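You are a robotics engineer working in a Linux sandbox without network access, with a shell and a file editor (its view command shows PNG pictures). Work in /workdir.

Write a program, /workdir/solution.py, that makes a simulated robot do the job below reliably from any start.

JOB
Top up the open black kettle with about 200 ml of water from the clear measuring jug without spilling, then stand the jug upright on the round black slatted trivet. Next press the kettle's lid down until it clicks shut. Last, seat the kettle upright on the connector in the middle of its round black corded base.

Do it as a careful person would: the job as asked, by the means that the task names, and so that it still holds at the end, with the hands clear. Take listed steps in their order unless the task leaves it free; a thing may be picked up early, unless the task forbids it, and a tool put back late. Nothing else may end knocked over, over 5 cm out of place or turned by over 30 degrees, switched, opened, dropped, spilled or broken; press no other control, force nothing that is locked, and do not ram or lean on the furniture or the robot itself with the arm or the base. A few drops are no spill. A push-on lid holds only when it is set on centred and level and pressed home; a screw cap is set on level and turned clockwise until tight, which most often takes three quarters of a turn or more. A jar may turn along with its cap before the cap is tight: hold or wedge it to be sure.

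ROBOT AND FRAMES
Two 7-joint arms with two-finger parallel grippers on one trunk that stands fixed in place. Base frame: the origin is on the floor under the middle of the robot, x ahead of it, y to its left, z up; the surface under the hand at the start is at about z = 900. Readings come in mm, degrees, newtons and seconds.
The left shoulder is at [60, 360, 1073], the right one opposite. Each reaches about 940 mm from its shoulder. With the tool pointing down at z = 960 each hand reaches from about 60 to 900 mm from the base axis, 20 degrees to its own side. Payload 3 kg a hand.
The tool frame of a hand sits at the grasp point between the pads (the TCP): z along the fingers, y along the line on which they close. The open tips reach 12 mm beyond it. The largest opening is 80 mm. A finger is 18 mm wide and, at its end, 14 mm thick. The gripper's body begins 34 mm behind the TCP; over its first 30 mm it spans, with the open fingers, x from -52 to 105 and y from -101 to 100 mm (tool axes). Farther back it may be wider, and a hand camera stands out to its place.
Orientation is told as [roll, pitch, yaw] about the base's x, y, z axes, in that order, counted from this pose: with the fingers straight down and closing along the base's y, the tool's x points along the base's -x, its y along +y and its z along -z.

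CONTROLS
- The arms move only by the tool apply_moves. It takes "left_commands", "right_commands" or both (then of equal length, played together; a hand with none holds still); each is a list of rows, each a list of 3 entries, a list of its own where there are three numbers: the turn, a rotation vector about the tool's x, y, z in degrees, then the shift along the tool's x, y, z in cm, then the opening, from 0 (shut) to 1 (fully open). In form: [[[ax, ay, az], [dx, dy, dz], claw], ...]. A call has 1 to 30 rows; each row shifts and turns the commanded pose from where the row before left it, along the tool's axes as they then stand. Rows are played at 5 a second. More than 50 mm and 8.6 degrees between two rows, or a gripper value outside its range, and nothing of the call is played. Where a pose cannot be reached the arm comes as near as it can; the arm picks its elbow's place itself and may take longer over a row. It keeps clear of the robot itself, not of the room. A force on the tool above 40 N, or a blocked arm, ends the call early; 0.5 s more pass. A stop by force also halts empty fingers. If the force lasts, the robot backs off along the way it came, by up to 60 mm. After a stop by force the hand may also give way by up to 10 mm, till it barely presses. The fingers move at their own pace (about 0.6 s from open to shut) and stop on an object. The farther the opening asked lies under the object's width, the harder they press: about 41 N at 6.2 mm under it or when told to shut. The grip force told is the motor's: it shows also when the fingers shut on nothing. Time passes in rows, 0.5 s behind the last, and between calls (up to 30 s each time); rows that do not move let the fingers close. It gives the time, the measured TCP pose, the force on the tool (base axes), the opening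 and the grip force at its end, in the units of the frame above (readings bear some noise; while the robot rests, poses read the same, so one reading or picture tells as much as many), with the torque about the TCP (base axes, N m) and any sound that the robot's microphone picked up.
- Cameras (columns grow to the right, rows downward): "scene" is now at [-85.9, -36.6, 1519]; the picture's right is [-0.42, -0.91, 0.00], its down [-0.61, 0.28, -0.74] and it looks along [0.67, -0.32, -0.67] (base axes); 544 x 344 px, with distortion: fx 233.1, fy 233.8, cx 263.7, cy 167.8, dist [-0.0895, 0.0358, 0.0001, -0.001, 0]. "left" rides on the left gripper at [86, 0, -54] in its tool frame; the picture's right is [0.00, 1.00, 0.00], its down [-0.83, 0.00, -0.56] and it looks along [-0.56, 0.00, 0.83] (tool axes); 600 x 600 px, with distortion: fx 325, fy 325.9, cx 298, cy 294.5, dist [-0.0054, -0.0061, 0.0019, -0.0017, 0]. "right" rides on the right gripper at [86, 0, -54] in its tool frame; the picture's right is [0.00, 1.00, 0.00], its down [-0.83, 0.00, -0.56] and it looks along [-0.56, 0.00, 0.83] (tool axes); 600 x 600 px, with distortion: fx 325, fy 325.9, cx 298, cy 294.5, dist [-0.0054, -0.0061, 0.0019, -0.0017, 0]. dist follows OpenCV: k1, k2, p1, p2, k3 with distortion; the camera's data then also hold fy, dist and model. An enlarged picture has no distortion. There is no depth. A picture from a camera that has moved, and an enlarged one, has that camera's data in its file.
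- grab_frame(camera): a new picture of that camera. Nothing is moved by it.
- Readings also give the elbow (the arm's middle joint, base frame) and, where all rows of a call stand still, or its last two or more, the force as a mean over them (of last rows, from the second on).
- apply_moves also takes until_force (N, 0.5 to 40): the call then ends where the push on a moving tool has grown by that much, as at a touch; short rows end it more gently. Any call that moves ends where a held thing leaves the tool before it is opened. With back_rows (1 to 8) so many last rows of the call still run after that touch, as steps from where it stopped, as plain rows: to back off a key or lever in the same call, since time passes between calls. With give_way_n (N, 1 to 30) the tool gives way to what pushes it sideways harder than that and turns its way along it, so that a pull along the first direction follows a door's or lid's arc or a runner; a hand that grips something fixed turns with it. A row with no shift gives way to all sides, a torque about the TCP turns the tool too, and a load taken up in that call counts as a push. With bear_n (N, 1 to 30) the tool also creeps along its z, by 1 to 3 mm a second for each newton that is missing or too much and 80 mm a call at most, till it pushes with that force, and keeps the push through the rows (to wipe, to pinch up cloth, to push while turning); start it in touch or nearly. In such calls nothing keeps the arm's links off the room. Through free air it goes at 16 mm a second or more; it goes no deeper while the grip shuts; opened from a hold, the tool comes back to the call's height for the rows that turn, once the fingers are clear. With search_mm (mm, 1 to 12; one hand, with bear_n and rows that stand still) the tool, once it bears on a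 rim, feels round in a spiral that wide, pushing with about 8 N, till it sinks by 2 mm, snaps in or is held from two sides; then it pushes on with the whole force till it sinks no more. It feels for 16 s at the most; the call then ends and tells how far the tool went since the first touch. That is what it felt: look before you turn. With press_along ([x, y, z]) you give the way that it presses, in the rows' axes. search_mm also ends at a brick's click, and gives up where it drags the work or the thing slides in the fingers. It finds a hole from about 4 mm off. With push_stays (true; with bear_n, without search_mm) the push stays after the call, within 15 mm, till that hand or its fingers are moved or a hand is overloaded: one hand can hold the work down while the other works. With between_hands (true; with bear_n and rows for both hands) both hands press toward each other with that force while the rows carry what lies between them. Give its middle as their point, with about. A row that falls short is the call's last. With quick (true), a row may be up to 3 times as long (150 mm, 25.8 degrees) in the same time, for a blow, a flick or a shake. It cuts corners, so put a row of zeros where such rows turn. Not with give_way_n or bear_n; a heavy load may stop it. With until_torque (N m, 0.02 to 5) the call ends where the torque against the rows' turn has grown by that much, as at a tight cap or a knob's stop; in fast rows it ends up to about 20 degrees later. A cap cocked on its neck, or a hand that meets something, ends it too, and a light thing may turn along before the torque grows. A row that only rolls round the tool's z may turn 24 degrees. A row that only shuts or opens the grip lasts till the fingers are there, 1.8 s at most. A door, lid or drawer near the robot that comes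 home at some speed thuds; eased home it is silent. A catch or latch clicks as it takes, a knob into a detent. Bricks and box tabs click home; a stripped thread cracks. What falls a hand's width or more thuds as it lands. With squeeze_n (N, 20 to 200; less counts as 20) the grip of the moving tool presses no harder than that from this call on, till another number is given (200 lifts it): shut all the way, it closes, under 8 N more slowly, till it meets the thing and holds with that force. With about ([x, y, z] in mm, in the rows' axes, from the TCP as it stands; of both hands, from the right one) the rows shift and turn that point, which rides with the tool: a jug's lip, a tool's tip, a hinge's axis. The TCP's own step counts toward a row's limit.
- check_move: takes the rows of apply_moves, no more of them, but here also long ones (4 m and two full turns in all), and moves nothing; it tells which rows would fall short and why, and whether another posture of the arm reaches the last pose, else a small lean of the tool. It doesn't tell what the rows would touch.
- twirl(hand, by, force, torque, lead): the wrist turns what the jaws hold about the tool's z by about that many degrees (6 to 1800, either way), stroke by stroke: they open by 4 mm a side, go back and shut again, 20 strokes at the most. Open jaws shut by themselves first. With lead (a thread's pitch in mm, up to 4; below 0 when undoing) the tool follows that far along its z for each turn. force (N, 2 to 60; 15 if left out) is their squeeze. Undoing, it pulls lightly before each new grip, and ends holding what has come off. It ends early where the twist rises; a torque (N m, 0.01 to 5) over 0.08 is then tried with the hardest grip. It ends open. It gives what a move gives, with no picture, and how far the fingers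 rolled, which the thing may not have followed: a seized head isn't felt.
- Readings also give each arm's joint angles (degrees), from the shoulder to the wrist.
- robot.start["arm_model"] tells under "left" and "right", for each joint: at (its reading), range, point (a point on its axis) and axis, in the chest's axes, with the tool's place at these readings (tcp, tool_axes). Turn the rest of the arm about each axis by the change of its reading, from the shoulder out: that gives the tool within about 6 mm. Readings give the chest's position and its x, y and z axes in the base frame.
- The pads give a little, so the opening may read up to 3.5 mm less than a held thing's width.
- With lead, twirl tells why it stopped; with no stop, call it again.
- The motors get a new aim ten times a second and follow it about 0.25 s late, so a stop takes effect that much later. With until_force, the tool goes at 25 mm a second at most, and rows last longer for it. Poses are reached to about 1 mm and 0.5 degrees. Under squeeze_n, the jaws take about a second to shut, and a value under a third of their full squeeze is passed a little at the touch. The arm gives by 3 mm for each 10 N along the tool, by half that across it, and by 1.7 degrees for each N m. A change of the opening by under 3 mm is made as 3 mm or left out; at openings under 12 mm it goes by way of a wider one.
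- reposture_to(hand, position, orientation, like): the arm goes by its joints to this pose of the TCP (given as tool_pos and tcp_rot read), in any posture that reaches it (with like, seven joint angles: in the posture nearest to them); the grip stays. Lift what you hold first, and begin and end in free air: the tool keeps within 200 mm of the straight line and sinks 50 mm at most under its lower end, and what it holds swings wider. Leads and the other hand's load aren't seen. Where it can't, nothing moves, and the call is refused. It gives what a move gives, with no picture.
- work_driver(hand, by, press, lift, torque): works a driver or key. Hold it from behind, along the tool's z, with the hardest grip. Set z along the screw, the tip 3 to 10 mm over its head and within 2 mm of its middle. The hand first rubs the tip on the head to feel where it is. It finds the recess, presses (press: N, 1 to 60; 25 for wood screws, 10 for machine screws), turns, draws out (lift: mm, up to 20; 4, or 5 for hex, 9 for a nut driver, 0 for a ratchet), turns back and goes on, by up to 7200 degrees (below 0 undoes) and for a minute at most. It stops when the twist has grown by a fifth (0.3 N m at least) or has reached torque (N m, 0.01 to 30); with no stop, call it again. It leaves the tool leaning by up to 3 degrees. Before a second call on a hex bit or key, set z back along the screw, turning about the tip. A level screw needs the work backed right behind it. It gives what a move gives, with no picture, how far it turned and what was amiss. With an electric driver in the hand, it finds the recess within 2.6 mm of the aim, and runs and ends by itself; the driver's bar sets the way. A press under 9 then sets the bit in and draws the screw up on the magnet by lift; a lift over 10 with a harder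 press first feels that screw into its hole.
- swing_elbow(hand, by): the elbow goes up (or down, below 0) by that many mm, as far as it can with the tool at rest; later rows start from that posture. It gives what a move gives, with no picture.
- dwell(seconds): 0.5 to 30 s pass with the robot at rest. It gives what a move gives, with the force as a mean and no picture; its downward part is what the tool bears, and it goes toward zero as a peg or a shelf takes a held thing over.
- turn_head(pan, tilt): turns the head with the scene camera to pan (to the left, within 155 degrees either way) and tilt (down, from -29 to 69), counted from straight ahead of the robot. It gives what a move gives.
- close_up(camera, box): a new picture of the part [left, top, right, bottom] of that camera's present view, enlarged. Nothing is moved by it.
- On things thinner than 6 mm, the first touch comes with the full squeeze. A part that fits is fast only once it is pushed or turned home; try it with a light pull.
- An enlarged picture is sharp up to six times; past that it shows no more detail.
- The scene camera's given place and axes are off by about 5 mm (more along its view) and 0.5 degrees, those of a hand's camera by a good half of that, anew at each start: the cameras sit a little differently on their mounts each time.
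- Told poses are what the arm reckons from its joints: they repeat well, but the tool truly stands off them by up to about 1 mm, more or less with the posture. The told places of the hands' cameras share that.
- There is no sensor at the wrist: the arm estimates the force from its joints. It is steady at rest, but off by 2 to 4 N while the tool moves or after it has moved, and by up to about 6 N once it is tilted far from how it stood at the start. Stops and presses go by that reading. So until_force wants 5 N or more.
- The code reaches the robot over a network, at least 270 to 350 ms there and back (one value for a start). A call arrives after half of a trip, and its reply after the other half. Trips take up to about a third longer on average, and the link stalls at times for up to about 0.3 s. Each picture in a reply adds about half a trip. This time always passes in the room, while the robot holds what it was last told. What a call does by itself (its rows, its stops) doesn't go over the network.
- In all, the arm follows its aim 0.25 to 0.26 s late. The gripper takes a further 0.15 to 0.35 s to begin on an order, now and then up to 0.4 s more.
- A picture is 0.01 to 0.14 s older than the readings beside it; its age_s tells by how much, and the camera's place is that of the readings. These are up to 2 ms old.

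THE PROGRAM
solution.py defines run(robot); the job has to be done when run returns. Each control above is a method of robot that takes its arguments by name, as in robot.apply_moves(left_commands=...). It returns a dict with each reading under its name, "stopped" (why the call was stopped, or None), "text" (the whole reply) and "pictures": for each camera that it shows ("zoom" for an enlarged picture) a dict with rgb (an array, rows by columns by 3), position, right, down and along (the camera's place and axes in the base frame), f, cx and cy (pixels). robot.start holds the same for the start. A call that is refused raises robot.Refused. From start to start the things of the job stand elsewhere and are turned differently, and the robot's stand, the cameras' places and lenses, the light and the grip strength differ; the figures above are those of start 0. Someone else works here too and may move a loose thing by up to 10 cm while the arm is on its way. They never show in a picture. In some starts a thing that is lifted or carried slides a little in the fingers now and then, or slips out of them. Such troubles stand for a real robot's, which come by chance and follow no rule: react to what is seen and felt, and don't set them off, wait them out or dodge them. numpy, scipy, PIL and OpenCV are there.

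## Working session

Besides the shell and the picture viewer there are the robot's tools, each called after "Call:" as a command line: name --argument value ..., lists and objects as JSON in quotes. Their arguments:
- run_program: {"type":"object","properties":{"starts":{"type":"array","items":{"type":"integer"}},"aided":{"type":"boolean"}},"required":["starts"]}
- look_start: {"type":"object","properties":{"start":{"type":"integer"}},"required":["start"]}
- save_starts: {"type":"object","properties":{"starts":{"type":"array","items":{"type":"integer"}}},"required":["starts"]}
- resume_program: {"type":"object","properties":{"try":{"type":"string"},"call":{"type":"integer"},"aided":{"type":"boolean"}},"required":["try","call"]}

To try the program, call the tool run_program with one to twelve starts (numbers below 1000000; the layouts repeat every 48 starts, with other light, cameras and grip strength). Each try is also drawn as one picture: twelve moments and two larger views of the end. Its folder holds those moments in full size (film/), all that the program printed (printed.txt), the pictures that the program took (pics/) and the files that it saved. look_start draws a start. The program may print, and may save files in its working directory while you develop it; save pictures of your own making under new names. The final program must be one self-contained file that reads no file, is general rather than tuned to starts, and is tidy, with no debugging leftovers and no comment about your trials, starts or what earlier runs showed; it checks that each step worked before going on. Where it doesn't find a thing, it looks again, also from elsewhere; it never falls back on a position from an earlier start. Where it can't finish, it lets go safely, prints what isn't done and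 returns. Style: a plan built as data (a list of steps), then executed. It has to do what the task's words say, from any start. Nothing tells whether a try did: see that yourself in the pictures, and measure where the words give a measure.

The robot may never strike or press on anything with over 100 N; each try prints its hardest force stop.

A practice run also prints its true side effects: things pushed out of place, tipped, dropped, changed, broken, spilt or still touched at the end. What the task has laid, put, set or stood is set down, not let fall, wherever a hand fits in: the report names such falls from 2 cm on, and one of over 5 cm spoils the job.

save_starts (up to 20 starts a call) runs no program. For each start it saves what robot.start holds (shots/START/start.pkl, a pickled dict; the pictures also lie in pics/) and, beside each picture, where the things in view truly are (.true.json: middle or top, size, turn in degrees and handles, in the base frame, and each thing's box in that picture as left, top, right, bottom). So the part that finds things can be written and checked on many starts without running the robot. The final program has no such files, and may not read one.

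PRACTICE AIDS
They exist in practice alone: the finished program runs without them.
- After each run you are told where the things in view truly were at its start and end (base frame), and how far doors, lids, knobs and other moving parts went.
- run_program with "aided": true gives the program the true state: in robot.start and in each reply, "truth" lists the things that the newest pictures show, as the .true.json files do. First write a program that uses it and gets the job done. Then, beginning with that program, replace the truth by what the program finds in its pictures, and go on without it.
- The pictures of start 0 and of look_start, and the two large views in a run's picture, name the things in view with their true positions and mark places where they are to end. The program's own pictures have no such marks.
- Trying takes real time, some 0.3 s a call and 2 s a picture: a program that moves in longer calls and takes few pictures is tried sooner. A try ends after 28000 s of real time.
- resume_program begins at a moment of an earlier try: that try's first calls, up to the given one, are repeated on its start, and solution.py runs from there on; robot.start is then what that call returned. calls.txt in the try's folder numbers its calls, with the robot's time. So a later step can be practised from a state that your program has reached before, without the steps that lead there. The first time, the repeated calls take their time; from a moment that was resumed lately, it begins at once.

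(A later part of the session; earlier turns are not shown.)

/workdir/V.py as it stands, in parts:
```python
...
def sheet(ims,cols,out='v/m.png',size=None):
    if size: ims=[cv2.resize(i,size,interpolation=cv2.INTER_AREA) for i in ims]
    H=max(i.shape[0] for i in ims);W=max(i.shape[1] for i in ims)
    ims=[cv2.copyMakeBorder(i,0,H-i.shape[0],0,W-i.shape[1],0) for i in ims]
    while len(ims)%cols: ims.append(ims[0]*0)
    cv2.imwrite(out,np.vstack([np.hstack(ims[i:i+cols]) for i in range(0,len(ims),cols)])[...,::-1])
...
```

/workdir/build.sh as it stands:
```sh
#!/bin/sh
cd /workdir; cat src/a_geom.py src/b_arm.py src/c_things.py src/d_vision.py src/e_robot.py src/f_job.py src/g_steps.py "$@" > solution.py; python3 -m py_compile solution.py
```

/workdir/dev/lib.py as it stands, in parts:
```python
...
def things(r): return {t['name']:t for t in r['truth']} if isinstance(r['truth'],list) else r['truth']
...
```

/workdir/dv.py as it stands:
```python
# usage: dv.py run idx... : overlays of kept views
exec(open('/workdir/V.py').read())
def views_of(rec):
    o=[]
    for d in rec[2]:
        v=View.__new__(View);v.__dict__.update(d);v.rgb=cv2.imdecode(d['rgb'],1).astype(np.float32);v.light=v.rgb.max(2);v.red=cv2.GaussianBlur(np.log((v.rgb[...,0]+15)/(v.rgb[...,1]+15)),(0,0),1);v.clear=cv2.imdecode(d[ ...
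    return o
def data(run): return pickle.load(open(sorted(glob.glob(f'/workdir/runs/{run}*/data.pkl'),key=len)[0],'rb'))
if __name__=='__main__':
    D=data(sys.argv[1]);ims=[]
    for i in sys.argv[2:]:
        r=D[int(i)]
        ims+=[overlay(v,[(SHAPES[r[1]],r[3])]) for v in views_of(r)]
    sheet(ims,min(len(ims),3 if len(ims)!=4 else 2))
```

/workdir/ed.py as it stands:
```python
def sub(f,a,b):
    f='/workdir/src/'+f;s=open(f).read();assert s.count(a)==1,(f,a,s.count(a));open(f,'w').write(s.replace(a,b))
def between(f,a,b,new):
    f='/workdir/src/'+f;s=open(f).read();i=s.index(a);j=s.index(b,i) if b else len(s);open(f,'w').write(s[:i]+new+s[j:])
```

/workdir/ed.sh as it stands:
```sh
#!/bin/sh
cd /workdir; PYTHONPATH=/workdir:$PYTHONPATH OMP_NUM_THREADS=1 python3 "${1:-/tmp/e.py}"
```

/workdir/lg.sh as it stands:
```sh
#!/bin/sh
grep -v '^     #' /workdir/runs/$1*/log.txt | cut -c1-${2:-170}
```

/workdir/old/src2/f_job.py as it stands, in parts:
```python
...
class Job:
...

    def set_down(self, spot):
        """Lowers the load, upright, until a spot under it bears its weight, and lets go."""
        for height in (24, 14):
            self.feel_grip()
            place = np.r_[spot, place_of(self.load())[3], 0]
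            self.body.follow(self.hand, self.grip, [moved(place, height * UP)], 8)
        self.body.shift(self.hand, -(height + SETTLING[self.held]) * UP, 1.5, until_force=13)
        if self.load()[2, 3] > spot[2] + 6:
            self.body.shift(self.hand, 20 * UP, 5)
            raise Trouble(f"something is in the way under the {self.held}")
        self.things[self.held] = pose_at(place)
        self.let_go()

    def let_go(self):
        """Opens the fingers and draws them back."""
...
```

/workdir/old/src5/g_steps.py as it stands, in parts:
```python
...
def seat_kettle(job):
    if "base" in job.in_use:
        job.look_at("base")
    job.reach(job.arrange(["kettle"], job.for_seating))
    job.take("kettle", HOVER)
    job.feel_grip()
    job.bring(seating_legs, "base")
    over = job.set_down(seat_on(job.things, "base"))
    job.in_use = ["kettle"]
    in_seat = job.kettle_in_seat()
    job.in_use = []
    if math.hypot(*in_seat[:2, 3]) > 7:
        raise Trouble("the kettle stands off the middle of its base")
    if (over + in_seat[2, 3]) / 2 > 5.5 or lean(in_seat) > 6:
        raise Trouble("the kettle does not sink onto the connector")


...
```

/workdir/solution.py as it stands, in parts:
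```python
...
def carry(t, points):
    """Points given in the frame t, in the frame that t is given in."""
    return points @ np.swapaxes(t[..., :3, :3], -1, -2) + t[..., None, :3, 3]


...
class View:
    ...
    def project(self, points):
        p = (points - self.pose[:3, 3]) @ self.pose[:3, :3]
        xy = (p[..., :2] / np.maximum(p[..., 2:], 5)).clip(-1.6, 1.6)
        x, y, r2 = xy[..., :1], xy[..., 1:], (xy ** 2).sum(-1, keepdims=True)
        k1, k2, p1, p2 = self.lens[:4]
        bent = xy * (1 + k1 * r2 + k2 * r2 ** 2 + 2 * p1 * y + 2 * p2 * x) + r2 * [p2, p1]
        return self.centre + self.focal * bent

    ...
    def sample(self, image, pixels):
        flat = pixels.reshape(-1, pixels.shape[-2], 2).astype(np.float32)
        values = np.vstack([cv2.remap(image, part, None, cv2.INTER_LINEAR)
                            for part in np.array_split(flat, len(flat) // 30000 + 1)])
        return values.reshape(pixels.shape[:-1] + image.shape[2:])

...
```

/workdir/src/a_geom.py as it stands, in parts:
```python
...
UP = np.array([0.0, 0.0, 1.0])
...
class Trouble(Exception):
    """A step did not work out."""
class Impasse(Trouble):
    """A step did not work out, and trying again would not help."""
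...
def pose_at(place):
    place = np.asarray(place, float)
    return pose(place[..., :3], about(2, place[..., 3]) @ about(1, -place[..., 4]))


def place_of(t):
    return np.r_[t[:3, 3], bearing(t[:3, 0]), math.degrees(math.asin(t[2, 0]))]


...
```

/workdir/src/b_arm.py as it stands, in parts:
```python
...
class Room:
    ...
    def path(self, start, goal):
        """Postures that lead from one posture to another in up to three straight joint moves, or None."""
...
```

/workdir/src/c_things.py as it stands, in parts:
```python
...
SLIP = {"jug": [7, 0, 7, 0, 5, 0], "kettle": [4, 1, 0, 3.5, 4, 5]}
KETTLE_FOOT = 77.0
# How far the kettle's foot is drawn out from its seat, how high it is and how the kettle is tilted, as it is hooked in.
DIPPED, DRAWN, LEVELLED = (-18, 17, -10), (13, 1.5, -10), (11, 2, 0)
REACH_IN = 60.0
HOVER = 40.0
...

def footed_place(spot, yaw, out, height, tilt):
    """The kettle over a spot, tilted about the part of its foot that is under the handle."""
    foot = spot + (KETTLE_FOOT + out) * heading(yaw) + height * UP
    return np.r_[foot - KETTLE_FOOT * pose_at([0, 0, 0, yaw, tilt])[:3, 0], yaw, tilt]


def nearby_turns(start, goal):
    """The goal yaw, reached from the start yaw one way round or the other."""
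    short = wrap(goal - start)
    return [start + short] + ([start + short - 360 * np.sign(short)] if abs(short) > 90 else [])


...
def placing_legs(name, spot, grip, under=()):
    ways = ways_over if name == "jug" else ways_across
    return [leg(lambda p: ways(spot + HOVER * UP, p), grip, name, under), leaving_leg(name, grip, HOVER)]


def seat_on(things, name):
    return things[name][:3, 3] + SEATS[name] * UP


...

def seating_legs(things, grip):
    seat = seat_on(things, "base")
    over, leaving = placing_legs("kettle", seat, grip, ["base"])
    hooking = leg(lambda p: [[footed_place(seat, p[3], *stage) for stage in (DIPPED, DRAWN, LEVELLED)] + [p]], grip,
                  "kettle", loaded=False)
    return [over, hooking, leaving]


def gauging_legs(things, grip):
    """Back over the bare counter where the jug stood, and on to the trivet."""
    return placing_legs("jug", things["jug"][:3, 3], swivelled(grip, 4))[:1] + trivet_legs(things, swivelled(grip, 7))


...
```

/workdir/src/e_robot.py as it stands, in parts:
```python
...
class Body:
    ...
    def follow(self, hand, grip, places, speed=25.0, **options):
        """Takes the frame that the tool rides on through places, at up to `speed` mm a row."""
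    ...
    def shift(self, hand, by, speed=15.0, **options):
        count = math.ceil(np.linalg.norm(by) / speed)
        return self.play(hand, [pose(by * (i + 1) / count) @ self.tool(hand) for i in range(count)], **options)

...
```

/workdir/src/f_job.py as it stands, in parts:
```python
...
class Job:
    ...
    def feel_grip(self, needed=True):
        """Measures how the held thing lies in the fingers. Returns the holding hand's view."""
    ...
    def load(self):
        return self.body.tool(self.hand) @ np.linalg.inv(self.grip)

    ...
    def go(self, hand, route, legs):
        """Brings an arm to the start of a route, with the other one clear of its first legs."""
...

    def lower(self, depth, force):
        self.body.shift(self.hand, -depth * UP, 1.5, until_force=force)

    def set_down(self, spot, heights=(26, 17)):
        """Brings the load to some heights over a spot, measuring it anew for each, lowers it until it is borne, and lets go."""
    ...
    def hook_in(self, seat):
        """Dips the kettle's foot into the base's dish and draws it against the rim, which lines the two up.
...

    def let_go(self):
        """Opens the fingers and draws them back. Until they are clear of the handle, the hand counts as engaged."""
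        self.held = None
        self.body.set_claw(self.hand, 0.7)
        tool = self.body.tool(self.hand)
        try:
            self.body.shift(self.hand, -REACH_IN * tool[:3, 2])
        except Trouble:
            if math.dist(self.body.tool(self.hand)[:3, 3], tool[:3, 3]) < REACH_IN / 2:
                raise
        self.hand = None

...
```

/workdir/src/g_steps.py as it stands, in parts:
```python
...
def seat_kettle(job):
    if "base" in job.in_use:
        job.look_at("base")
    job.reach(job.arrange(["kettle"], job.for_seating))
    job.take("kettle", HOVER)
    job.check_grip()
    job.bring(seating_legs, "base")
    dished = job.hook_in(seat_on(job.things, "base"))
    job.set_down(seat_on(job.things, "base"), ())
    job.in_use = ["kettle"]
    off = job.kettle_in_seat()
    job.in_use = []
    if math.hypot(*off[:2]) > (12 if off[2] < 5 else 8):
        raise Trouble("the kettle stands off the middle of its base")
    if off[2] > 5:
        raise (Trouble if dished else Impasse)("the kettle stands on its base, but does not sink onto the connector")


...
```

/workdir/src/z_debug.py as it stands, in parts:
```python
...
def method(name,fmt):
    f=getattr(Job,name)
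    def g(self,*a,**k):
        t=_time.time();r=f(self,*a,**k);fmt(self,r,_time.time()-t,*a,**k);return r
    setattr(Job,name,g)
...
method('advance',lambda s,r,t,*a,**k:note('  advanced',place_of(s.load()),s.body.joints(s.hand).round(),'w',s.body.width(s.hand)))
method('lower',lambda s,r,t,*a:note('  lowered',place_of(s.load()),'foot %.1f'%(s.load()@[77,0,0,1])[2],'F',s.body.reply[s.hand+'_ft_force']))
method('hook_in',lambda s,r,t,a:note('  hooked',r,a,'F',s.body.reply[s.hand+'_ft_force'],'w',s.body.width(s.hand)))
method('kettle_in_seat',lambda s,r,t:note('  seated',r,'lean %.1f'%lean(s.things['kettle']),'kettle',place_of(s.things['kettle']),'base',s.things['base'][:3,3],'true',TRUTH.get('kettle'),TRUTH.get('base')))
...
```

```bash
cd /workdir; grep -E 'ERR|RESULT|lowered|hook|seated|took|TROUBLE|in_hand|let go|! apply' runs/045_start176/log.txt | cut -c1-230; ls runs/045_start176 runs/045_start176/film; cat runs/039_start176/printed.txt; ./lg.sh 039_start176 200 | sed -n 25,75p
```

```text
  took kettle 24.5 40.4 F [3.2, 2.7, -13.5]
  in_hand kettle [341.4  51.  943.   40.8  -2.2] roll -0.3 0.79 moved [-0.5 -0.3 -0.6 -0.3  1.5  2.3] true [342.9  55.8 939.   40.    2. ]
ERR (0, 0)
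  in_hand kettle [ 648.   236.8  948.  -162.7    5.4] roll -1.6 0.83 moved [-9.3 -0.  -0.9 -1.9 -3.5  2.7] true [ 658.3  238.7  938.  -164.     6. ]
  in_hand kettle [ 673.4  239.6  957.9 -162.5  -10. ] roll -0.2 0.82 moved [-8.9  0.1 -0.9 -1.5 -3.6  2.8] true [ 658.3  235.7  933.  -164.    10. ]
  lowered [ 675.6  238.5  929.6 -162.8  -10.3] foot 915.8 F [0.9, -2.9, -10.6]
  after hook [ 649.4  230.8  918.9 -162.8   -0.6] true [ 649.3  231.7  917.  -164.     1. ] [657. 235. 911.   0.   0.]
  hooked True [657.8 234.3 915.9] F [4.4, -0.5, -7.6] w 26.0
  lowered [ 651.2  230.7  917.3 -162.8   -1.1] foot 915.9 F [2.7, -0.8, 4.3]
  let go [ 651.2  230.7  917.3 -162.8   -1.1] F [2.7, -0.8, 4.3] call 44
  seated [-4.  -1.8  1.4] lean 0.6 kettle [ 653.2  232.4  917.3 -164.5   -0.3] base [657.2 234.2 899.4] true [ 652.3  232.7  916.  -164.     0. ] [657. 235. 911.   0.   0.]
RESULT ok (0, 0)
  took kettle 24.7 42.3 F [1.9, -2.6, -15.3]
  in_hand kettle [ 656.6  232.1  962.8 -163.8   -2. ] roll 0.4 0.86 moved [2.  0.4 0.  0.8 1.  0.4] true [ 653.3  232.7  958.  -164.     2. ]
ERR (10, 0)
  in_hand kettle [ 660.   235.   956.2 -163.8   -0.2] roll -0.4 0.87 moved [-0.6  1.4  0.1  0.7  0.7  0.4] true [ 657.3  235.7  956.  -164.     0. ]
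  in_hand kettle [ 662.7  235.8  956.2 -164.4   -8.8] roll -0.5 0.82 moved [-2.4  2.7  0.1  0.3  0.3  0.3] true [ 645.4  232.2  934.  -165.     9. ]
  lowered [ 666.   236.2  929.5 -164.2  -10.5] foot 915.4 F [1.7, -0.7, -10.2]
  after hook [ 639.6  227.9  919.8 -164.1   -0.7] true [ 638.3  231.7  914.  -164.     4. ] [657. 235. 912.   0.   0.]
  hooked True [657.2 234.2 915.9] F [4.9, -0.1, -5.4] w 23.8
  lowered [ 643.9  227.3  915.8 -164.2   -1.6] foot 913.6 F [5.6, 0.1, -2.2]
  let go [ 643.9  227.3  915.8 -164.2   -1.6] F [5.6, 0.1, -2.2] call 78
  seated [-1.8 -1.9  1.5] lean 0.7 kettle [ 656.   232.2  917.4 -168.4   -0.3] base [657.8 234.  899.4] true [ 654.8  233.5  916.  -168.     0. ] [657. 235. 911.   0.   0.]
RESULT ok (10, 0)
  took kettle 24.7 42.1 F [0.5, -1.2, -13.6]
  in_hand kettle [ 660.   232.6  963.9 -167.8   -1.2] roll 0.0 0.85 moved [ 0.3  1.2 -0.  -0.5  0.3  0.2] true [ 655.8  233.5  960.  -168.     1. ]
ERR (-10, 0)
  in_hand kettle [ 659.7  233.6  956.1 -167.6   -0.7] roll 0.4 0.83 moved [ 0.3  1.3  0.  -0.1  1.   0.3] true [ 654.8  235.5  955.  -168.     1. ]
  in_hand kettle [ 685.9  240.3  961.  -167.6  -11.3] roll -0.3 0.73 moved [ 2.8  2.3 -0.1 -0.3  2.5  0.7] true [ 663.7  239.1  933.  -167.    12. ]
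  lowered [ 684.7  238.9  928.9 -167.5  -10.3] foot 915.1 F [-0.1, -2.6, -12.6]
  after hook [ 656.5  234.3  916.9 -167.6   -0.1] true [ 652.7  237.1  917.  -167.     0. ] [657. 235. 911.   0.   0.]
  hooked True [657.8 234.  915.9] F [-0.1, -0.6, -14.0] w 24.0
  lowered [ 657.3  233.6  915.4 -167.7   -0.2] foot 915.2 F [0.8, -0.6, -5.3]
  let go [ 657.3  233.6  915.4 -167.7   -0.2] F [0.8, -0.6, -5.3] call 112
  seated [-2.5  1.3  2.1] lean 0.4 kettle [ 655.3  234.8  918.1 -167.1   -0.1] base [657.8 233.5 899.5] true [ 652.7  237.1  916.  -167.     0. ] [657. 235. 911.   0.   0.]
RESULT ok (-10, 0)
  took kettle 24.5 41.6 F [1.4, 0.0, -14.6]
  in_hand kettle [ 660.8  236.8  964.8 -166.9   -1.9] roll 0.0 0.87 moved [ 0.   1.5  0.  -0.2  1.   0.3] true [ 654.7  238.1  960.  -167.     2. ]
ERR (0, 10)
  in_hand kettle [ 658.7  233.3  955.8 -166.8   -0.3] roll 0.2 0.81 moved [-0.4  1.   0.  -0.2  1.2  0.4] true [ 655.7  235.1  956.  -167.     0. ]
  in_hand kettle [ 676.2  227.9  958.6 -167.1  -10. ] roll -0.2 0.82 moved [ 0.1  1.1  0.  -0.   1.4  0.4] true [ 657.7  226.1  934.  -167.    10. ]
  lowered [ 677.3  228.3  928.7 -166.5  -10.2] foot 915.0 F [1.6, -1.1, -10.3]
  after hook [ 650.7  222.8  917.4 -166.6   -0.6] true [ 646.3  224.7  913.  -164.     3. ] [657. 234. 911.   0.   0.]
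  hooked True [657.8 233.5 916. ] F [3.3, 0.4, -7.7] w 23.8
  lowered [ 651.9  223.2  916.3 -166.4   -0.9] foot 915.1 F [4.9, 1.3, -2.8]
  let go [ 651.9  223.2  916.3 -166.4   -0.9] F [4.9, 1.3, -2.8] call 145
  seated [ 3.3 -3.7  2.2] lean 0.3 kettle [ 661.   229.8  918.2 -164.    -0.1] base [657.7 233.5 899.5] true [ 658.3  231.7  916.  -164.     0. ] [656. 234. 911.   0.   0.]
RESULT ok (0, 10)
  took kettle 24.3 41.7 F [1.4, -1.4, -11.8]
  in_hand kettle [ 664.4  232.6  966.6 -163.5   -2. ] roll 0.1 0.90 moved [ 1.3  1.   1.1 -0.4  1.3  0.4] true [ 659.3  232.7  960.  -164.     2. ]
ERR (0, -10)
  in_hand kettle [ 658.3  233.7  955.8 -163.2   -0.1] roll -0.1 0.84 moved [ 1.7  1.4  1.1 -0.3  1.7  0.3] true [ 656.1  235.2  955.  -163.     0. ]
  in_hand kettle [ 670.8  248.6  958.6 -163.2  -10. ] roll -0.2 0.83 moved [ 1.2  1.4  1.1 -0.3  1.7  0.3] true [ 653.1  245.2  933.  -163.    10. ]
  lowered [ 671.4  247.3  929.9 -163.3  -10.1] foot 916.4 F [0.6, -1.0, -7.4]
  after hook [ 645.2  238.6  918.9 -163.5   -0.2] true [ 645.3  240.7  915.  -164.     2. ] [656. 234. 912.   0.   0.]
  hooked True [657.7 233.5 916. ] F [3.0, -4.6, -5.0] w 23.8
  lowered [ 647.3  238.   917.1 -163.6   -0.9] foot 916.0 F [3.8, -3.3, 2.6]
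  let go [ 647.3  238.   917.1 -163.6   -0.9] F [3.8, -3.3, 2.6] call 179
  seated [-0.3  2.9  1.8] lean 0.3 kettle [ 657.   236.2  917.9 -164.5    0.1] base [657.3 233.3 899.6] true [ 655.3  238.7  916.  -164.     0. ] [656. 234. 911.   0.   0.]
RESULT ok (0, -10)
runs/045_start176:
calls.txt
data.pkl
film
film.png
log.txt
pics
printed.txt
solution.py

runs/045_start176/film:
00_0s.png
01_41s.png
02_70s.png
03_96s.png
04_136s.png
05_207s.png
06_282s.png
07_351s.png
08_431s.png
09_539s.png
10_674s.png
11_822s.png
Trouble while trying to pour 200 ml from the jug into the kettle: apply_moves was refused: the controller broke the call off; the robot may have moved.
Poured about 202 ml.
Trouble while trying to seat the kettle on its base: the kettle stands off the middle of its base.
Done.
  in_hand jug [ 201.6  -92.  1146.1 -104.9   72.3] roll 0.1 0.95 moved [ 0.3  0.   0.3 -0.  -5.1  0. ] true None
   ! refused apply_moves  the controller broke the call off; the robot may have moved None [ -1.4 -27.3 -14.  142.1  42.5 110.8  13.8] -> 0 0 other [  87.8    7.9  -20.2   83.3   -7.1  140.8 -192.3]
TROUBLE apply_moves was refused: the controller broke the call off; the robot may have moved call 31
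  advanced [ 318.2 -200.8  940.5  115.5   -0.1] [ 35. -37.  18. 152.  -8.  72. -63.] w 21.8
  in_hand jug [ 318.3 -201.1  940.4  115.5   -0.1] roll 0.1 0.97 moved [-0.   0.   0.2 -0.  -5.1  0. ] true None
  in_hand jug [ 317.2 -201.8  926.5  115.4   -0.1] roll 0.2 0.96 moved [ 0.2  0.   0.4 -0.  -5.1 -0. ] true None
  let go [ 316.7 -200.7  901.4  115.1   -0.5] F [-1.2, -1.4, 6.6] call 39
  set down over 1.4
  search open kettle [262.2  80.9  16.1] 0.86 319 | [260.4  94.8   9.4] 0.51 316 err 
  search jug [ 316.  -201.1  113.6] 0.98 128 | [ 409.9 -275.6  -63.4] 0.25 101 err 
  search trivet [ 585.9 -185.9    0. ] 0.99 137 | [ 632.9 -303.7    0. ] 0.30 131 err 
  search base [661.1 234.1 894.3   0.3] 1.00 130 | [657.6 229.1 891.9   6.2] 0.88 130 err 
== pour 200 ml from the jug into the kettle t 156.1 call 47
   ! posture off [  -6.    -1.3   26.4  115.3   26.1  103.3 -146.3] [ 11.   -0.  -11.    0.1   0.   -0.3   0. ]
  watch right kettle [ 342.  -44. 1234.] 4.2s
  search open kettle [261.2  82.8  16.2] 0.72 708 | [261.5  82.9 153.2] 0.38 646 err 
  confirmed kettle [261.2  82.9 900.   16.2   0. ] true None
  took kettle 24.0 41.7 F [1.0, -0.1, -9.7]
  advanced [455.2  51.1 901.7  95.4   0.4] [  -1.  -25.   14.  150.   61.   58. -108.] w 24.0
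  let go [456.3  50.9 902.1  95.4  -0.3] F [-1.6, 1.8, 5.6] call 61
  watch left kettle [ 475.  164. 1254.] 6.0s
  search open kettle [397.7  38.4  73.2] 0.74 254 | [ 401.3   43.7 -102.1] 0.49 206 err 
  slid ('kettle', 'left', [115.0, 0.0, 168.0], [-0.7, 0.0, -0.7], 'ease 15.9 cost 2.1', [455.0, 92.0, 942.0, 96.0, 0.0]) to [460.   50.  900.   96.2   0. ] is [397.7  38.4 900.   73.2  -0. ]
  arranged ['jug', 'kettle'] 197.9s ('jug', 'right', [77.0, 0.0, 129.0], [-0.3, 0.0, -1.0], 'ease 9.3 cost 1.8', [556.0, -164.0, 965.0, 143.0, 0.0])
  search jug [ 316.4 -199.6  115.3] 0.77 191 | [ 218.9 -267.2 -114.5] 0.41 74 err 
  confirmed jug [ 316.4 -199.6  900.   113.8   -0. ] true None
  took jug 21.9 41.9 F [-0.4, -0.5, -3.1]
  in_hand jug [ 316.4 -200.4  941.2  113.9   -0.5] roll -0.0 0.84 moved [ 0.5  0.   1.3 -0.   0.2  0. ] true None
  watch left kettle [ 462.  230. 1181.] 12.8s
   still open kettle 0.76 266 by 0.9
  stays kettle True [397.7  38.4  73.2] true None
  advanced [ 232.4   66.7 1103.2  163.3   20.1] [-36.  38. 127. 110. -25.  92. -68.] w 21.9
   still open kettle 0.74 279 by 0.8
  stays kettle True [397.7  38.4  73.2] true None
  in_hand jug [ 231.8   66.8 1102.9  163.3   20.3] roll -0.2 0.92 moved [ 0.4  0.   1.2  0.  -0.   0. ] true None
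  in_hand jug [ 223.6   68.3 1103.5  163.7   43.6] roll 0.1 0.86 moved [ 0.4  0.   1.2  0.   0.1 -0. ] true None
  in_hand jug [ 224.1   69.6 1105.5  162.9   49.6] roll -0.1 0.87 moved [ 0.2 -0.   0.5  0.   0.6 -0. ] true None
  in_hand jug [ 220.2   70.5 1147.4  163.2   73.1] roll -0.0 0.83 moved [ 0.2 -0.   0.5 -0.   0.7  0. ] true None
  in_hand jug [ 222.3   69.1 1156.4  163.3   76.2] roll -0.0 0.88 moved [0.8 0.  0.6 0.  0.6 0. ] true None
  advanced [ 314.4 -200.5  938.9    3.6   -0.1] [-91.  43. 124. 139. -26.  82.  48.] w 21.8
  in_hand jug [ 317.7 -199.9  937.5    3.4    1. ] roll -0.1 0.67 moved [ 1.5 -0.   0.2  0.  -0.6  0. ] true None
  water 62 0.41 in 0..299
== stand the jug on the trivet t 343.1 call 101
  watch left trivet [ 599.  120. 1127.] 14.3s
   still trivet 0.93 84 by 4.6
  stays trivet True [ 586.  -185.8    0. ] true None
  advanced [ 585.5 -186.2  957.6  -77.1   -0.2] [-77.  18.  89. 115.  -3.  65.  90.] w 21.8
   still trivet 0.79 84 by 4.4
  stays trivet True [ 586.  -185.8    0. ] true None
  in_hand jug [ 585.2 -184.7  958.6  -77.1   -0.9] roll -0.3 0.78 moved [ 1.5 -0.   0.3  0.   0.1  0. ] true None
  in_hand jug [ 586.6 -186.4  943.6  -77.     0.3] roll 0.2 0.76 moved [ 1.6 -0.  -0.   0.  -0.3  0. ] true None
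```

View /workdir/runs/045_start176/film.png

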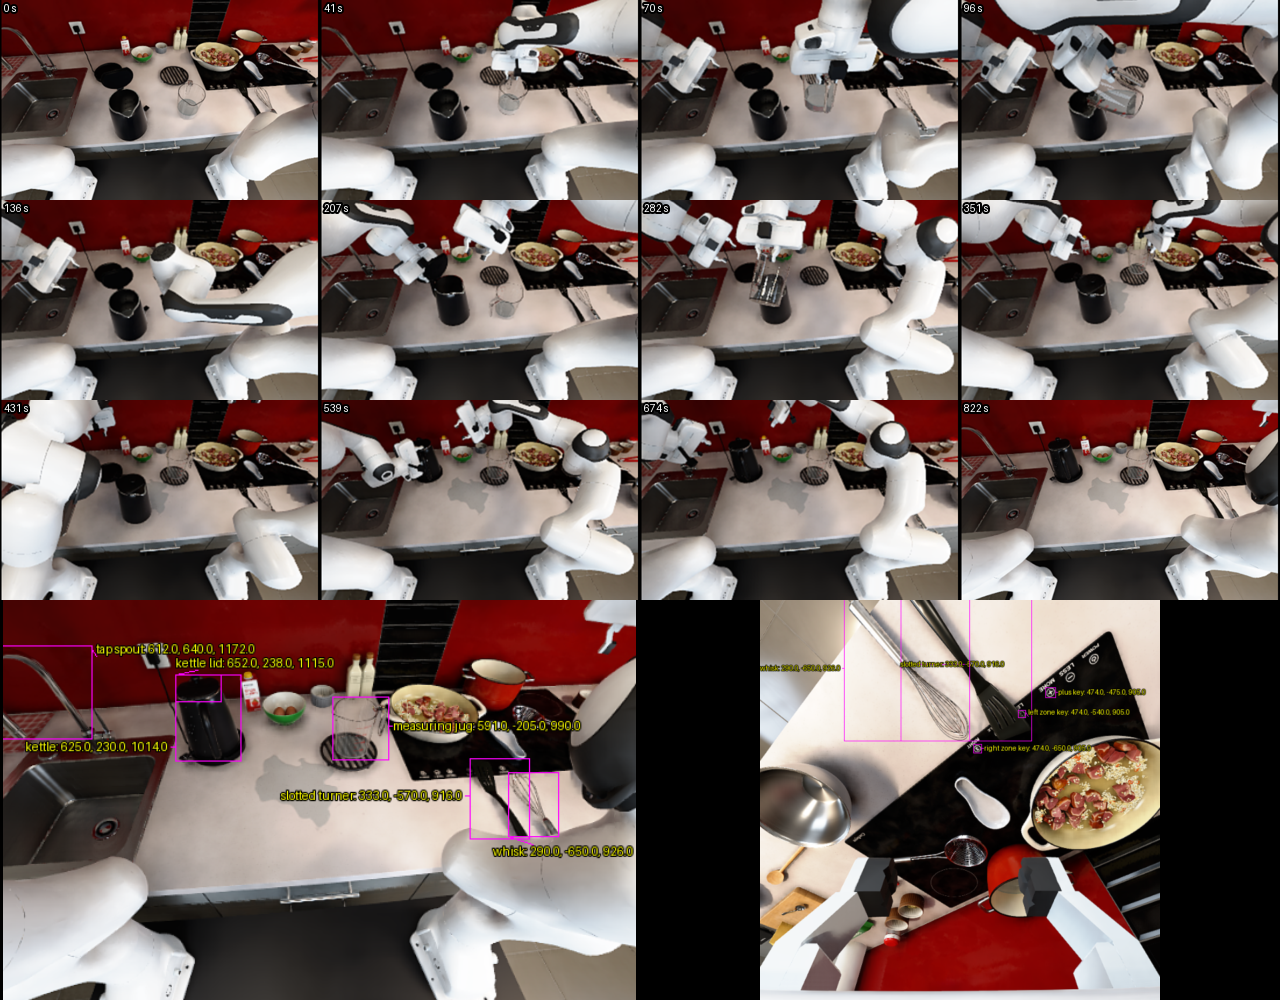

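```bash
cd /workdir && ./lg.sh 039_start176 200 | sed -n 76,130p; sed -n 28,34p runs/039_start176/calls.txt;  sed -n 56,68p runs/039_start176/calls.txt; ls runs/039_start176/film; ls -la --time-style=full-iso runs/039_start176/pics | awk '{print $7,$9}' | grep png | sed -n 1,30p
```

```text
  let go [ 586.  -185.3  918.4  -77.    -0.5] F [-0.1, -1.2, 5.2] call 111
  set down over 0.4
  search jug [ 586.5 -185.4  -70.4] 0.83 246 | [673.4 -33.1   0.9] 0.43 106 err 
  confirmed jug [ 586.5 -185.5  918.   -74.7    0. ] true None
== press the kettle's lid shut t 374.3 call 115
  watch right kettle [ 490. -120. 1202.] 5.2s
  search open kettle [395.6  37.7  72.8] 0.75 595 | [396.   36.  151.8] 0.40 561 err 
  confirmed kettle [395.6  37.7 900.   72.8  -0. ] true None
   ! apply_moves None ['heard: click']
   ! apply_moves stopped in row 15 (left hand): the force on the tool changed by as much as was asked; the commanded pose now lies on the row's line, as far along as the tool got []
  let go  F [0.5, 0.4, -1.0] call 125
== seat the kettle on its base t 406.5 call 127
  watch left base [ 654.  302. 1164.] 5.9s
  search base [660.5 237.6 900.2   2.5] 0.96 143 | [763.9 121.  897.9   2.5] 0.19 141 err 
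  arranged ['kettle'] 0.7s ('kettle', 'left', [81.0, 0.0, 179.0], [-0.4, 0.9, 0.0], 'ease 13.9 cost 0.8', [625.0, 286.0, 917.0, 193.0, 0.0])
  watch right kettle [ 490. -121. 1202.] 0.3s
  search shut kettle [396.1  30.3  77.3] 0.49 386 | [393.9  37.9 163.5] 0.35 507 err 
  confirmed kettle [396.1  36.4 900.   73.4  -0. ] true None
  took kettle 24.7 42.2 F [2.8, 1.1, -14.5]
  in_hand kettle [393.8  31.2 944.9  73.3  -2.5] roll -0.1 0.82 moved [ 0.8  0.7 -0.  -0.4  1.6 -0.3] true None
  watch right base [ 716.  -66. 1122.] 10.6s
   still base 0.99 80 by 6.5
  stays base True [660.5 237.6  -0. ] true None
  advanced [ 661.5  238.2  957.1 -166.3   -0.2] [ -6. -13.   8. 145. 120.  63. -47.] w 26.9
   still base 0.95 58 by 7.2
  stays base True [660.5 237.6  -0. ] true None
  in_hand kettle [ 642.1  233.3  944.9 -168.    10.2] roll -0.8 0.80 moved [-12.4   2.4  -0.2  -1.6  -8.7  -2. ] true None
  in_hand kettle [ 662.5  238.6  943.2 -167.7    2.5] roll 0.2 0.83 moved [-12.9   2.9  -0.3  -1.8  -8.8  -1.6] true None
   ! apply_moves stopped in row 14 (left hand): the force on the tool changed by as much as was asked; the commanded pose now lies on the row's line, as far along as the tool got []
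  let go [ 661.4  236.8  919.1 -167.9    2.6] F [-0.2, -2.0, -11.4] call 153
  set down over 2.5
  watch right kettle [ 705.   24. 1169.] 2.8s
  watch left kettle [ 494.  345. 1197.] 6.5s
  search shut kettle [ 664.   236.1 -170.7] 0.78 498 | [ 665.2  228.9 -174.7] 0.66 466 err 
  confirmed kettle [ 663.8  235.9  918.6 -170.8   -0.6] true None
  seated [7.3 1.8 2.2] lean 3.3 kettle [ 663.8  235.9  918.6 -170.8   -0.6] base [655.7 233.8 900.4] true None None
TROUBLE the kettle stands off the middle of its base call 160
   ! posture off [-43.2  48.8  97.9  87.4   9.1  89.5  75. ] [ -0.9 -13.5  -9.8  -0.8  13.6   3.3  -9.4]
   ! posture off [-68.3  56.9 144.8  90.6 -25.5 137.7  71.1] [-8.7 -4.6 -0.7  1.2  3.  -3.3 -7.2]
== seat the kettle on its base t 494.6 call 168
  arranged ['kettle'] 1.0s ('kettle', 'left', [81.0, 0.0, 179.0], [-0.4, 0.9, 0.0], 'ease 13.0 cost 0.2', [624.0, 284.0, 917.0, -171.0, 0.0])
  watch right kettle [ 619.   82. 1242.] 14.5s
  search shut kettle [ 665.6  236.8 -170.3] 0.82 419 | [646.1 232.8  14.3] 0.51 353 err 
  confirmed kettle [ 666.1  236.5  919.4 -170.3   -0.6] true None
  took kettle 24.8 42.1 F [3.3, -1.7, -13.8]
  in_hand kettle [ 671.3  241.1  964.  -171.3   -2.7] roll -1.2 0.89 moved [ 0.3 -1.6  0.  -1.2  0.9 -0.9] true None
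  watch right base [ 691.   47. 1085.] 12.6s
   still base 0.76 88 by 1.5
  stays base True [655.7 233.8  -0. ] true None
  advanced [ 655.8  234.6  957.6 -171.2    0. ] [-19. -13.  18. 145. 116.  70. -45.] w 24.8
   still base 0.80 83 by 1.4
  stays base True [655.7 233.8  -0. ] true None
  in_hand kettle [ 656.3  234.3  957.1 -170.7    0.5] roll -0.3 0.79 moved [-1.5 -0.2  0.  -1.3  0.5 -0.4] true None
  in_hand kettle [ 657.   234.   943.5 -169.7    2.3] roll 0.8 0.83 moved [-0.9  0.8 -0.  -1.1  0.9  0.6] true None
  let go [ 658.7  234.7  913.  -169.8    1.8] F [0.3, -0.5, -3.3] call 195
28 100.6 s grab_frame
29 109.3 s apply_moves
30 111.2 s dwell
31 114.6 s apply_moves
32 120.3 s apply_moves
33 126.0 s apply_moves
34 131.7 s apply_moves
56 205.1 s apply_moves
57 206.7 s apply_moves
58 208.7 s apply_moves
59 213.4 s apply_moves
60 218.0 s apply_moves
61 220.1 s apply_moves
62 222.7 s apply_moves
63 224.5 s apply_moves
64 227.0 s reposture_to
65 227.3 s grab_frame
66 232.7 s apply_moves
67 236.1 s reposture_to
68 238.5 s reposture_to
00_0s.png
01_41s.png
02_63s.png
03_89s.png
04_115s.png
05_152s.png
06_213s.png
07_271s.png
08_323s.png
09_403s.png
10_475s.png
11_578s.png
00:00:00.000000000 000_left.png
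00:00:00.000000000 000_right.png
00:00:00.000000000 000_scene.png
00:00:00.000000000 003_right.png
00:00:00.000000000 004_left.png
00:00:00.000000000 010_right.png
00:00:00.000000000 015_right.png
00:00:00.000000000 020_left.png
00:00:00.000000000 029_left.png
00:00:00.000000000 030_right.png
00:00:00.000000000 033_right.png
00:00:00.000000000 036_right.png
00:00:00.000000000 040_right.png
00:00:00.000000000 051_right.png
00:00:00.000000000 054_right.png
00:00:00.000000000 065_right.png
00:00:00.000000000 066_left.png
00:00:00.000000000 075_left.png
00:00:00.000000000 076_right.png
00:00:00.000000000 088_left.png
00:00:00.000000000 096_right.png
00:00:00.000000000 100_right.png
00:00:00.000000000 103_left.png
00:00:00.000000000 106_left.png
00:00:00.000000000 107_right.png
00:00:00.000000000 110_right.png
00:00:00.000000000 112_right.png
00:00:00.000000000 116_right.png
00:00:00.000000000 119_right.png
00:00:00.000000000 131_right.png
```

View /workdir/runs/039_start176/film.png

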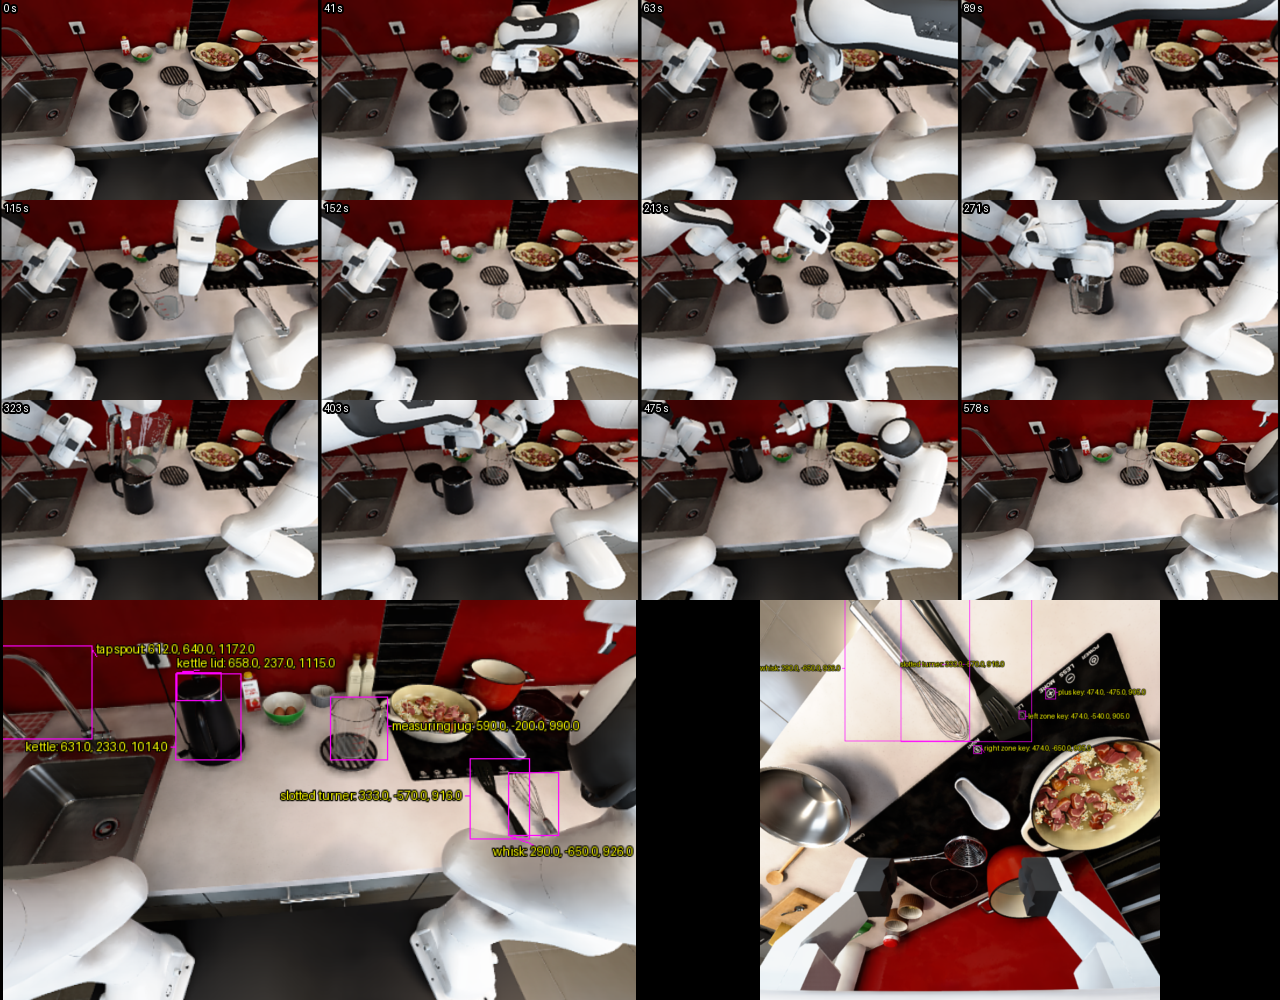

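```bash
cd /workdir && cp -r src old/src6 && cat > /tmp/e.py <<'EOF'
from ed import *
between('src/c_things.py','KETTLE_FOOT = 77.0','REACH_IN = 60.0','')
between('src/c_things.py','def footed_place(','def nearby_turns(','')
between('src/c_things.py','def seating_legs(','def gauging_legs(','''def seating_legs(things, grip):
    return placing_legs("kettle", seat_on(things, "base"), grip, ["base"])


''')
between('src/f_job.py','    def lower(self','    def let_go(','''    def set_down(self, spot):
        """Brings the load close over a spot, measuring it anew on the way, lowers it until it is borne, and lets go."""
        for height in (26, 17):
            self.feel_grip(needed=False)
            self.body.follow(self.hand, self.grip, [np.r_[spot + height * UP, place_of(self.load())[3], 0]], 8)
        self.body.shift(self.hand, -20 * UP, 1.5, until_force=13)
        place = place_of(self.load())
        if place[2] > spot[2] + 14:
            self.body.shift(self.hand, 30 * UP, 5)
            raise Trouble(f"something is in the way under the {self.held}")
        self.things[self.held] = pose_at([*place[:4], 0])
        self.let_go()

''')
sub('src/g_steps.py','''    dished = job.hook_in(seat_on(job.things, "base"))
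    job.set_down(seat_on(job.things, "base"), ())
''','''    job.set_down(seat_on(job.things, "base"))
''')
sub('src/g_steps.py','raise (Trouble if dished else Impasse)(','raise Impasse(')
s=open('src/z_debug.py').read()
s=''.join(l for l in s.splitlines(True) if not l.startswith(("method('lower'","method('hook_in'")))
open('src/z_debug.py','w').write(s)
EOF
cat ed.py; ./ed.sh; grep -n "REACH_IN = " -B3 -A2 src/c_things.py; grep -n "def nearby_turns" -B4 src/c_things.py; grep -n "def let_go" -B4 src/f_job.py; cat V.py | head -30
cat > cords.py <<'EOF'
exec(open('/workdir/dv.py').read().split("if __name__")[0])
import re,os
out=[]
for d in sorted(glob.glob('/workdir/runs/0[234]*')):
    if not os.path.exists(d+'/data.pkl'): continue
    n=int(d.split('start')[1])
    try: D=pickle.load(open(d+'/data.pkl','rb'))
    except Exception: continue
    if not isinstance(D,list): continue
    R=[r for r in D if r[0]=='search' and r[1]=='base' and len(r[2])==1]
    if R: out.append((n,R[0]))
pickle.dump(out,open('/workdir/v/bases.pkl','wb'));print([(n,n%48) for n,_ in out])
EOF
python3 cords.py
```

```text
def sub(f,a,b):
    f='/workdir/src/'+f;s=open(f).read();assert s.count(a)==1,(f,a,s.count(a));open(f,'w').write(s.replace(a,b))
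def between(f,a,b,new):
    f='/workdir/src/'+f;s=open(f).read();i=s.index(a);j=s.index(b,i) if b else len(s);open(f,'w').write(s[:i]+new+s[j:])
25-KETTLE_FOOT = 77.0
26-# How far the kettle's foot is drawn out from its seat, how high it is and how the kettle is tilted, as it is hooked in.
27-DIPPED, DRAWN, LEVELLED = (-18, 17, -10), (13, 1.5, -10), (11, 2, 0)
28:REACH_IN = 60.0
29-HOVER = 40.0
30-
102-    foot = spot + (KETTLE_FOOT + out) * heading(yaw) + height * UP
103-    return np.r_[foot - KETTLE_FOOT * pose_at([0, 0, 0, yaw, tilt])[:3, 0], yaw, tilt]
104-
105-
106:def nearby_turns(start, goal):
345-            move(*np.add(stage, (0, floor, 0)), 3)
346-        self.things["base"] = pose((LEVELLED[0] - 3) * heading(place_of(self.load())[3])) @ self.things["base"]
347-        return True
348-
349:    def let_go(self):
import pickle,time,sys,glob
for f in('a_geom','b_arm','c_things','d_vision'): exec(open(f'/workdir/src/{f}.py').read())
from truths import layout,NS,load
np.set_printoptions(suppress=True,precision=1,linewidth=200)
def overlay(view,items,scale=1,reach=3,gamma=.7,box=None):
    im=(255*(view.rgb/255).clip(0,1)**gamma).astype(np.uint8);im[view.clear==0]=im[view.clear==0]//2+np.uint8([0,0,60])
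    im=cv2.resize(im,None,fx=scale,fy=scale,interpolation=cv2.INTER_CUBIC)
    for shape,t in items:
        p,n,f,c=matches(shape,t,view,reach);u=view.project(carry(t,p))
        for a,b,n_,k in zip(u,f,n,c):
            ok=k>.3 and abs((a-b)@n_)<2
            cv2.circle(im,tuple(((a+.5)*scale-.5).round().astype(int).tolist()),1,(0,255,0) if ok else (255,0,255),-1)
    return im
def sheet(ims,cols,out='v/m.png',size=None):
    if size: ims=[cv2.resize(i,size,interpolation=cv2.INTER_AREA) for i in ims]
    H=max(i.shape[0] for i in ims);W=max(i.shape[1] for i in ims)
    ims=[cv2.copyMakeBorder(i,0,H-i.shape[0],0,W-i.shape[1],0) for i in ims]
    while len(ims)%cols: ims.append(ims[0]*0)
    cv2.imwrite(out,np.vstack([np.hstack(ims[i:i+cols]) for i in range(0,len(ims),cols)])[...,::-1])
def vec(t): return np.r_[t[:3,3],turn_between(np.eye(4),t)]
[(2, 2), (8, 8), (10, 10), (9, 9), (10, 10), (17, 17), (4, 4), (17, 17), (26, 26), (34, 34), (49, 1), (54, 6), (60, 12), (68, 20), (87, 39), (92, 44), (110, 14), (111, 15), (112, 16), (114, 18), (117, 21), (118, 22), (119, 23), (121, 25), (123, 27), (124, 28), (126, 30), (127, 31), (131, 35), (132, 36), (134, 38), (137, 41), (138, 42), (139, 43), (141, 45), (142, 46), (143, 47), (165, 21), (169, 25), (144, 0), (146, 2), (147, 3), (148, 4), (149, 5), (151, 7), (152, 8), (153, 9), (170, 26), (176, 32), (180, 36), (147, 3), (3, 3), (3, 3), (176, 32)]Traceback (most recent call last):
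  File "/tmp/e.py", line 2, in <module>
    between('src/c_things.py','KETTLE_FOOT = 77.0','REACH_IN = 60.0','')
    ~~~~~~~^^^^^^^^^^^^^^^^^^^^^^^^^^^^^^^^^^^^^^^^^^^^^^^^^^^^^^^^^^^^^
  File "/workdir/ed.py", line 4, in between
    f='/workdir/src/'+f;s=open(f).read();i=s.index(a);j=s.index(b,i) if b else len(s);open(f,'w').write(s[:i]+new+s[j:])
                          ~~~~^^^
FileNotFoundError: [Errno 2] No such file or directory: '/workdir/src/src/c_things.py'
```

```bash
cd /workdir && sed -i "s#between('src/#between('#; s#sub('src/#sub('#" /tmp/e.py && ./ed.sh && ./build.sh && grep -n "hook\|FOOT" solution.py; cat > cords2.py <<'EOF'
exec(open('/workdir/dv.py').read().split("if __name__")[0])
B=pickle.load(open('v/bases.pkl','rb'));ims=[]
for n,r in B[14:]:
    v=views_of(r)[0];t=r[3];a=np.arange(110,-110,-1.)
    P=carry(t,np.stack([*np.meshgrid(a,a,indexing='ij'),np.full((220,220),21.)],-1))
    im=v.sample(v.rgb,v.project(P)).mean(2);m=np.median(im[60:160,60:160])
    im=np.clip(128+170*np.log((im+6)/(m+6)),0,255).astype(np.uint8);im=cv2.cvtColor(im,cv2.COLOR_GRAY2RGB)
    cv2.putText(im,f'{n} L{n%48} m{m:.0f}',(3,16),0,.55,(255,0,0),2);ims.append(im)
sheet(ims,8)
EOF
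python3 cords2.py
```

```text
(no output)
```

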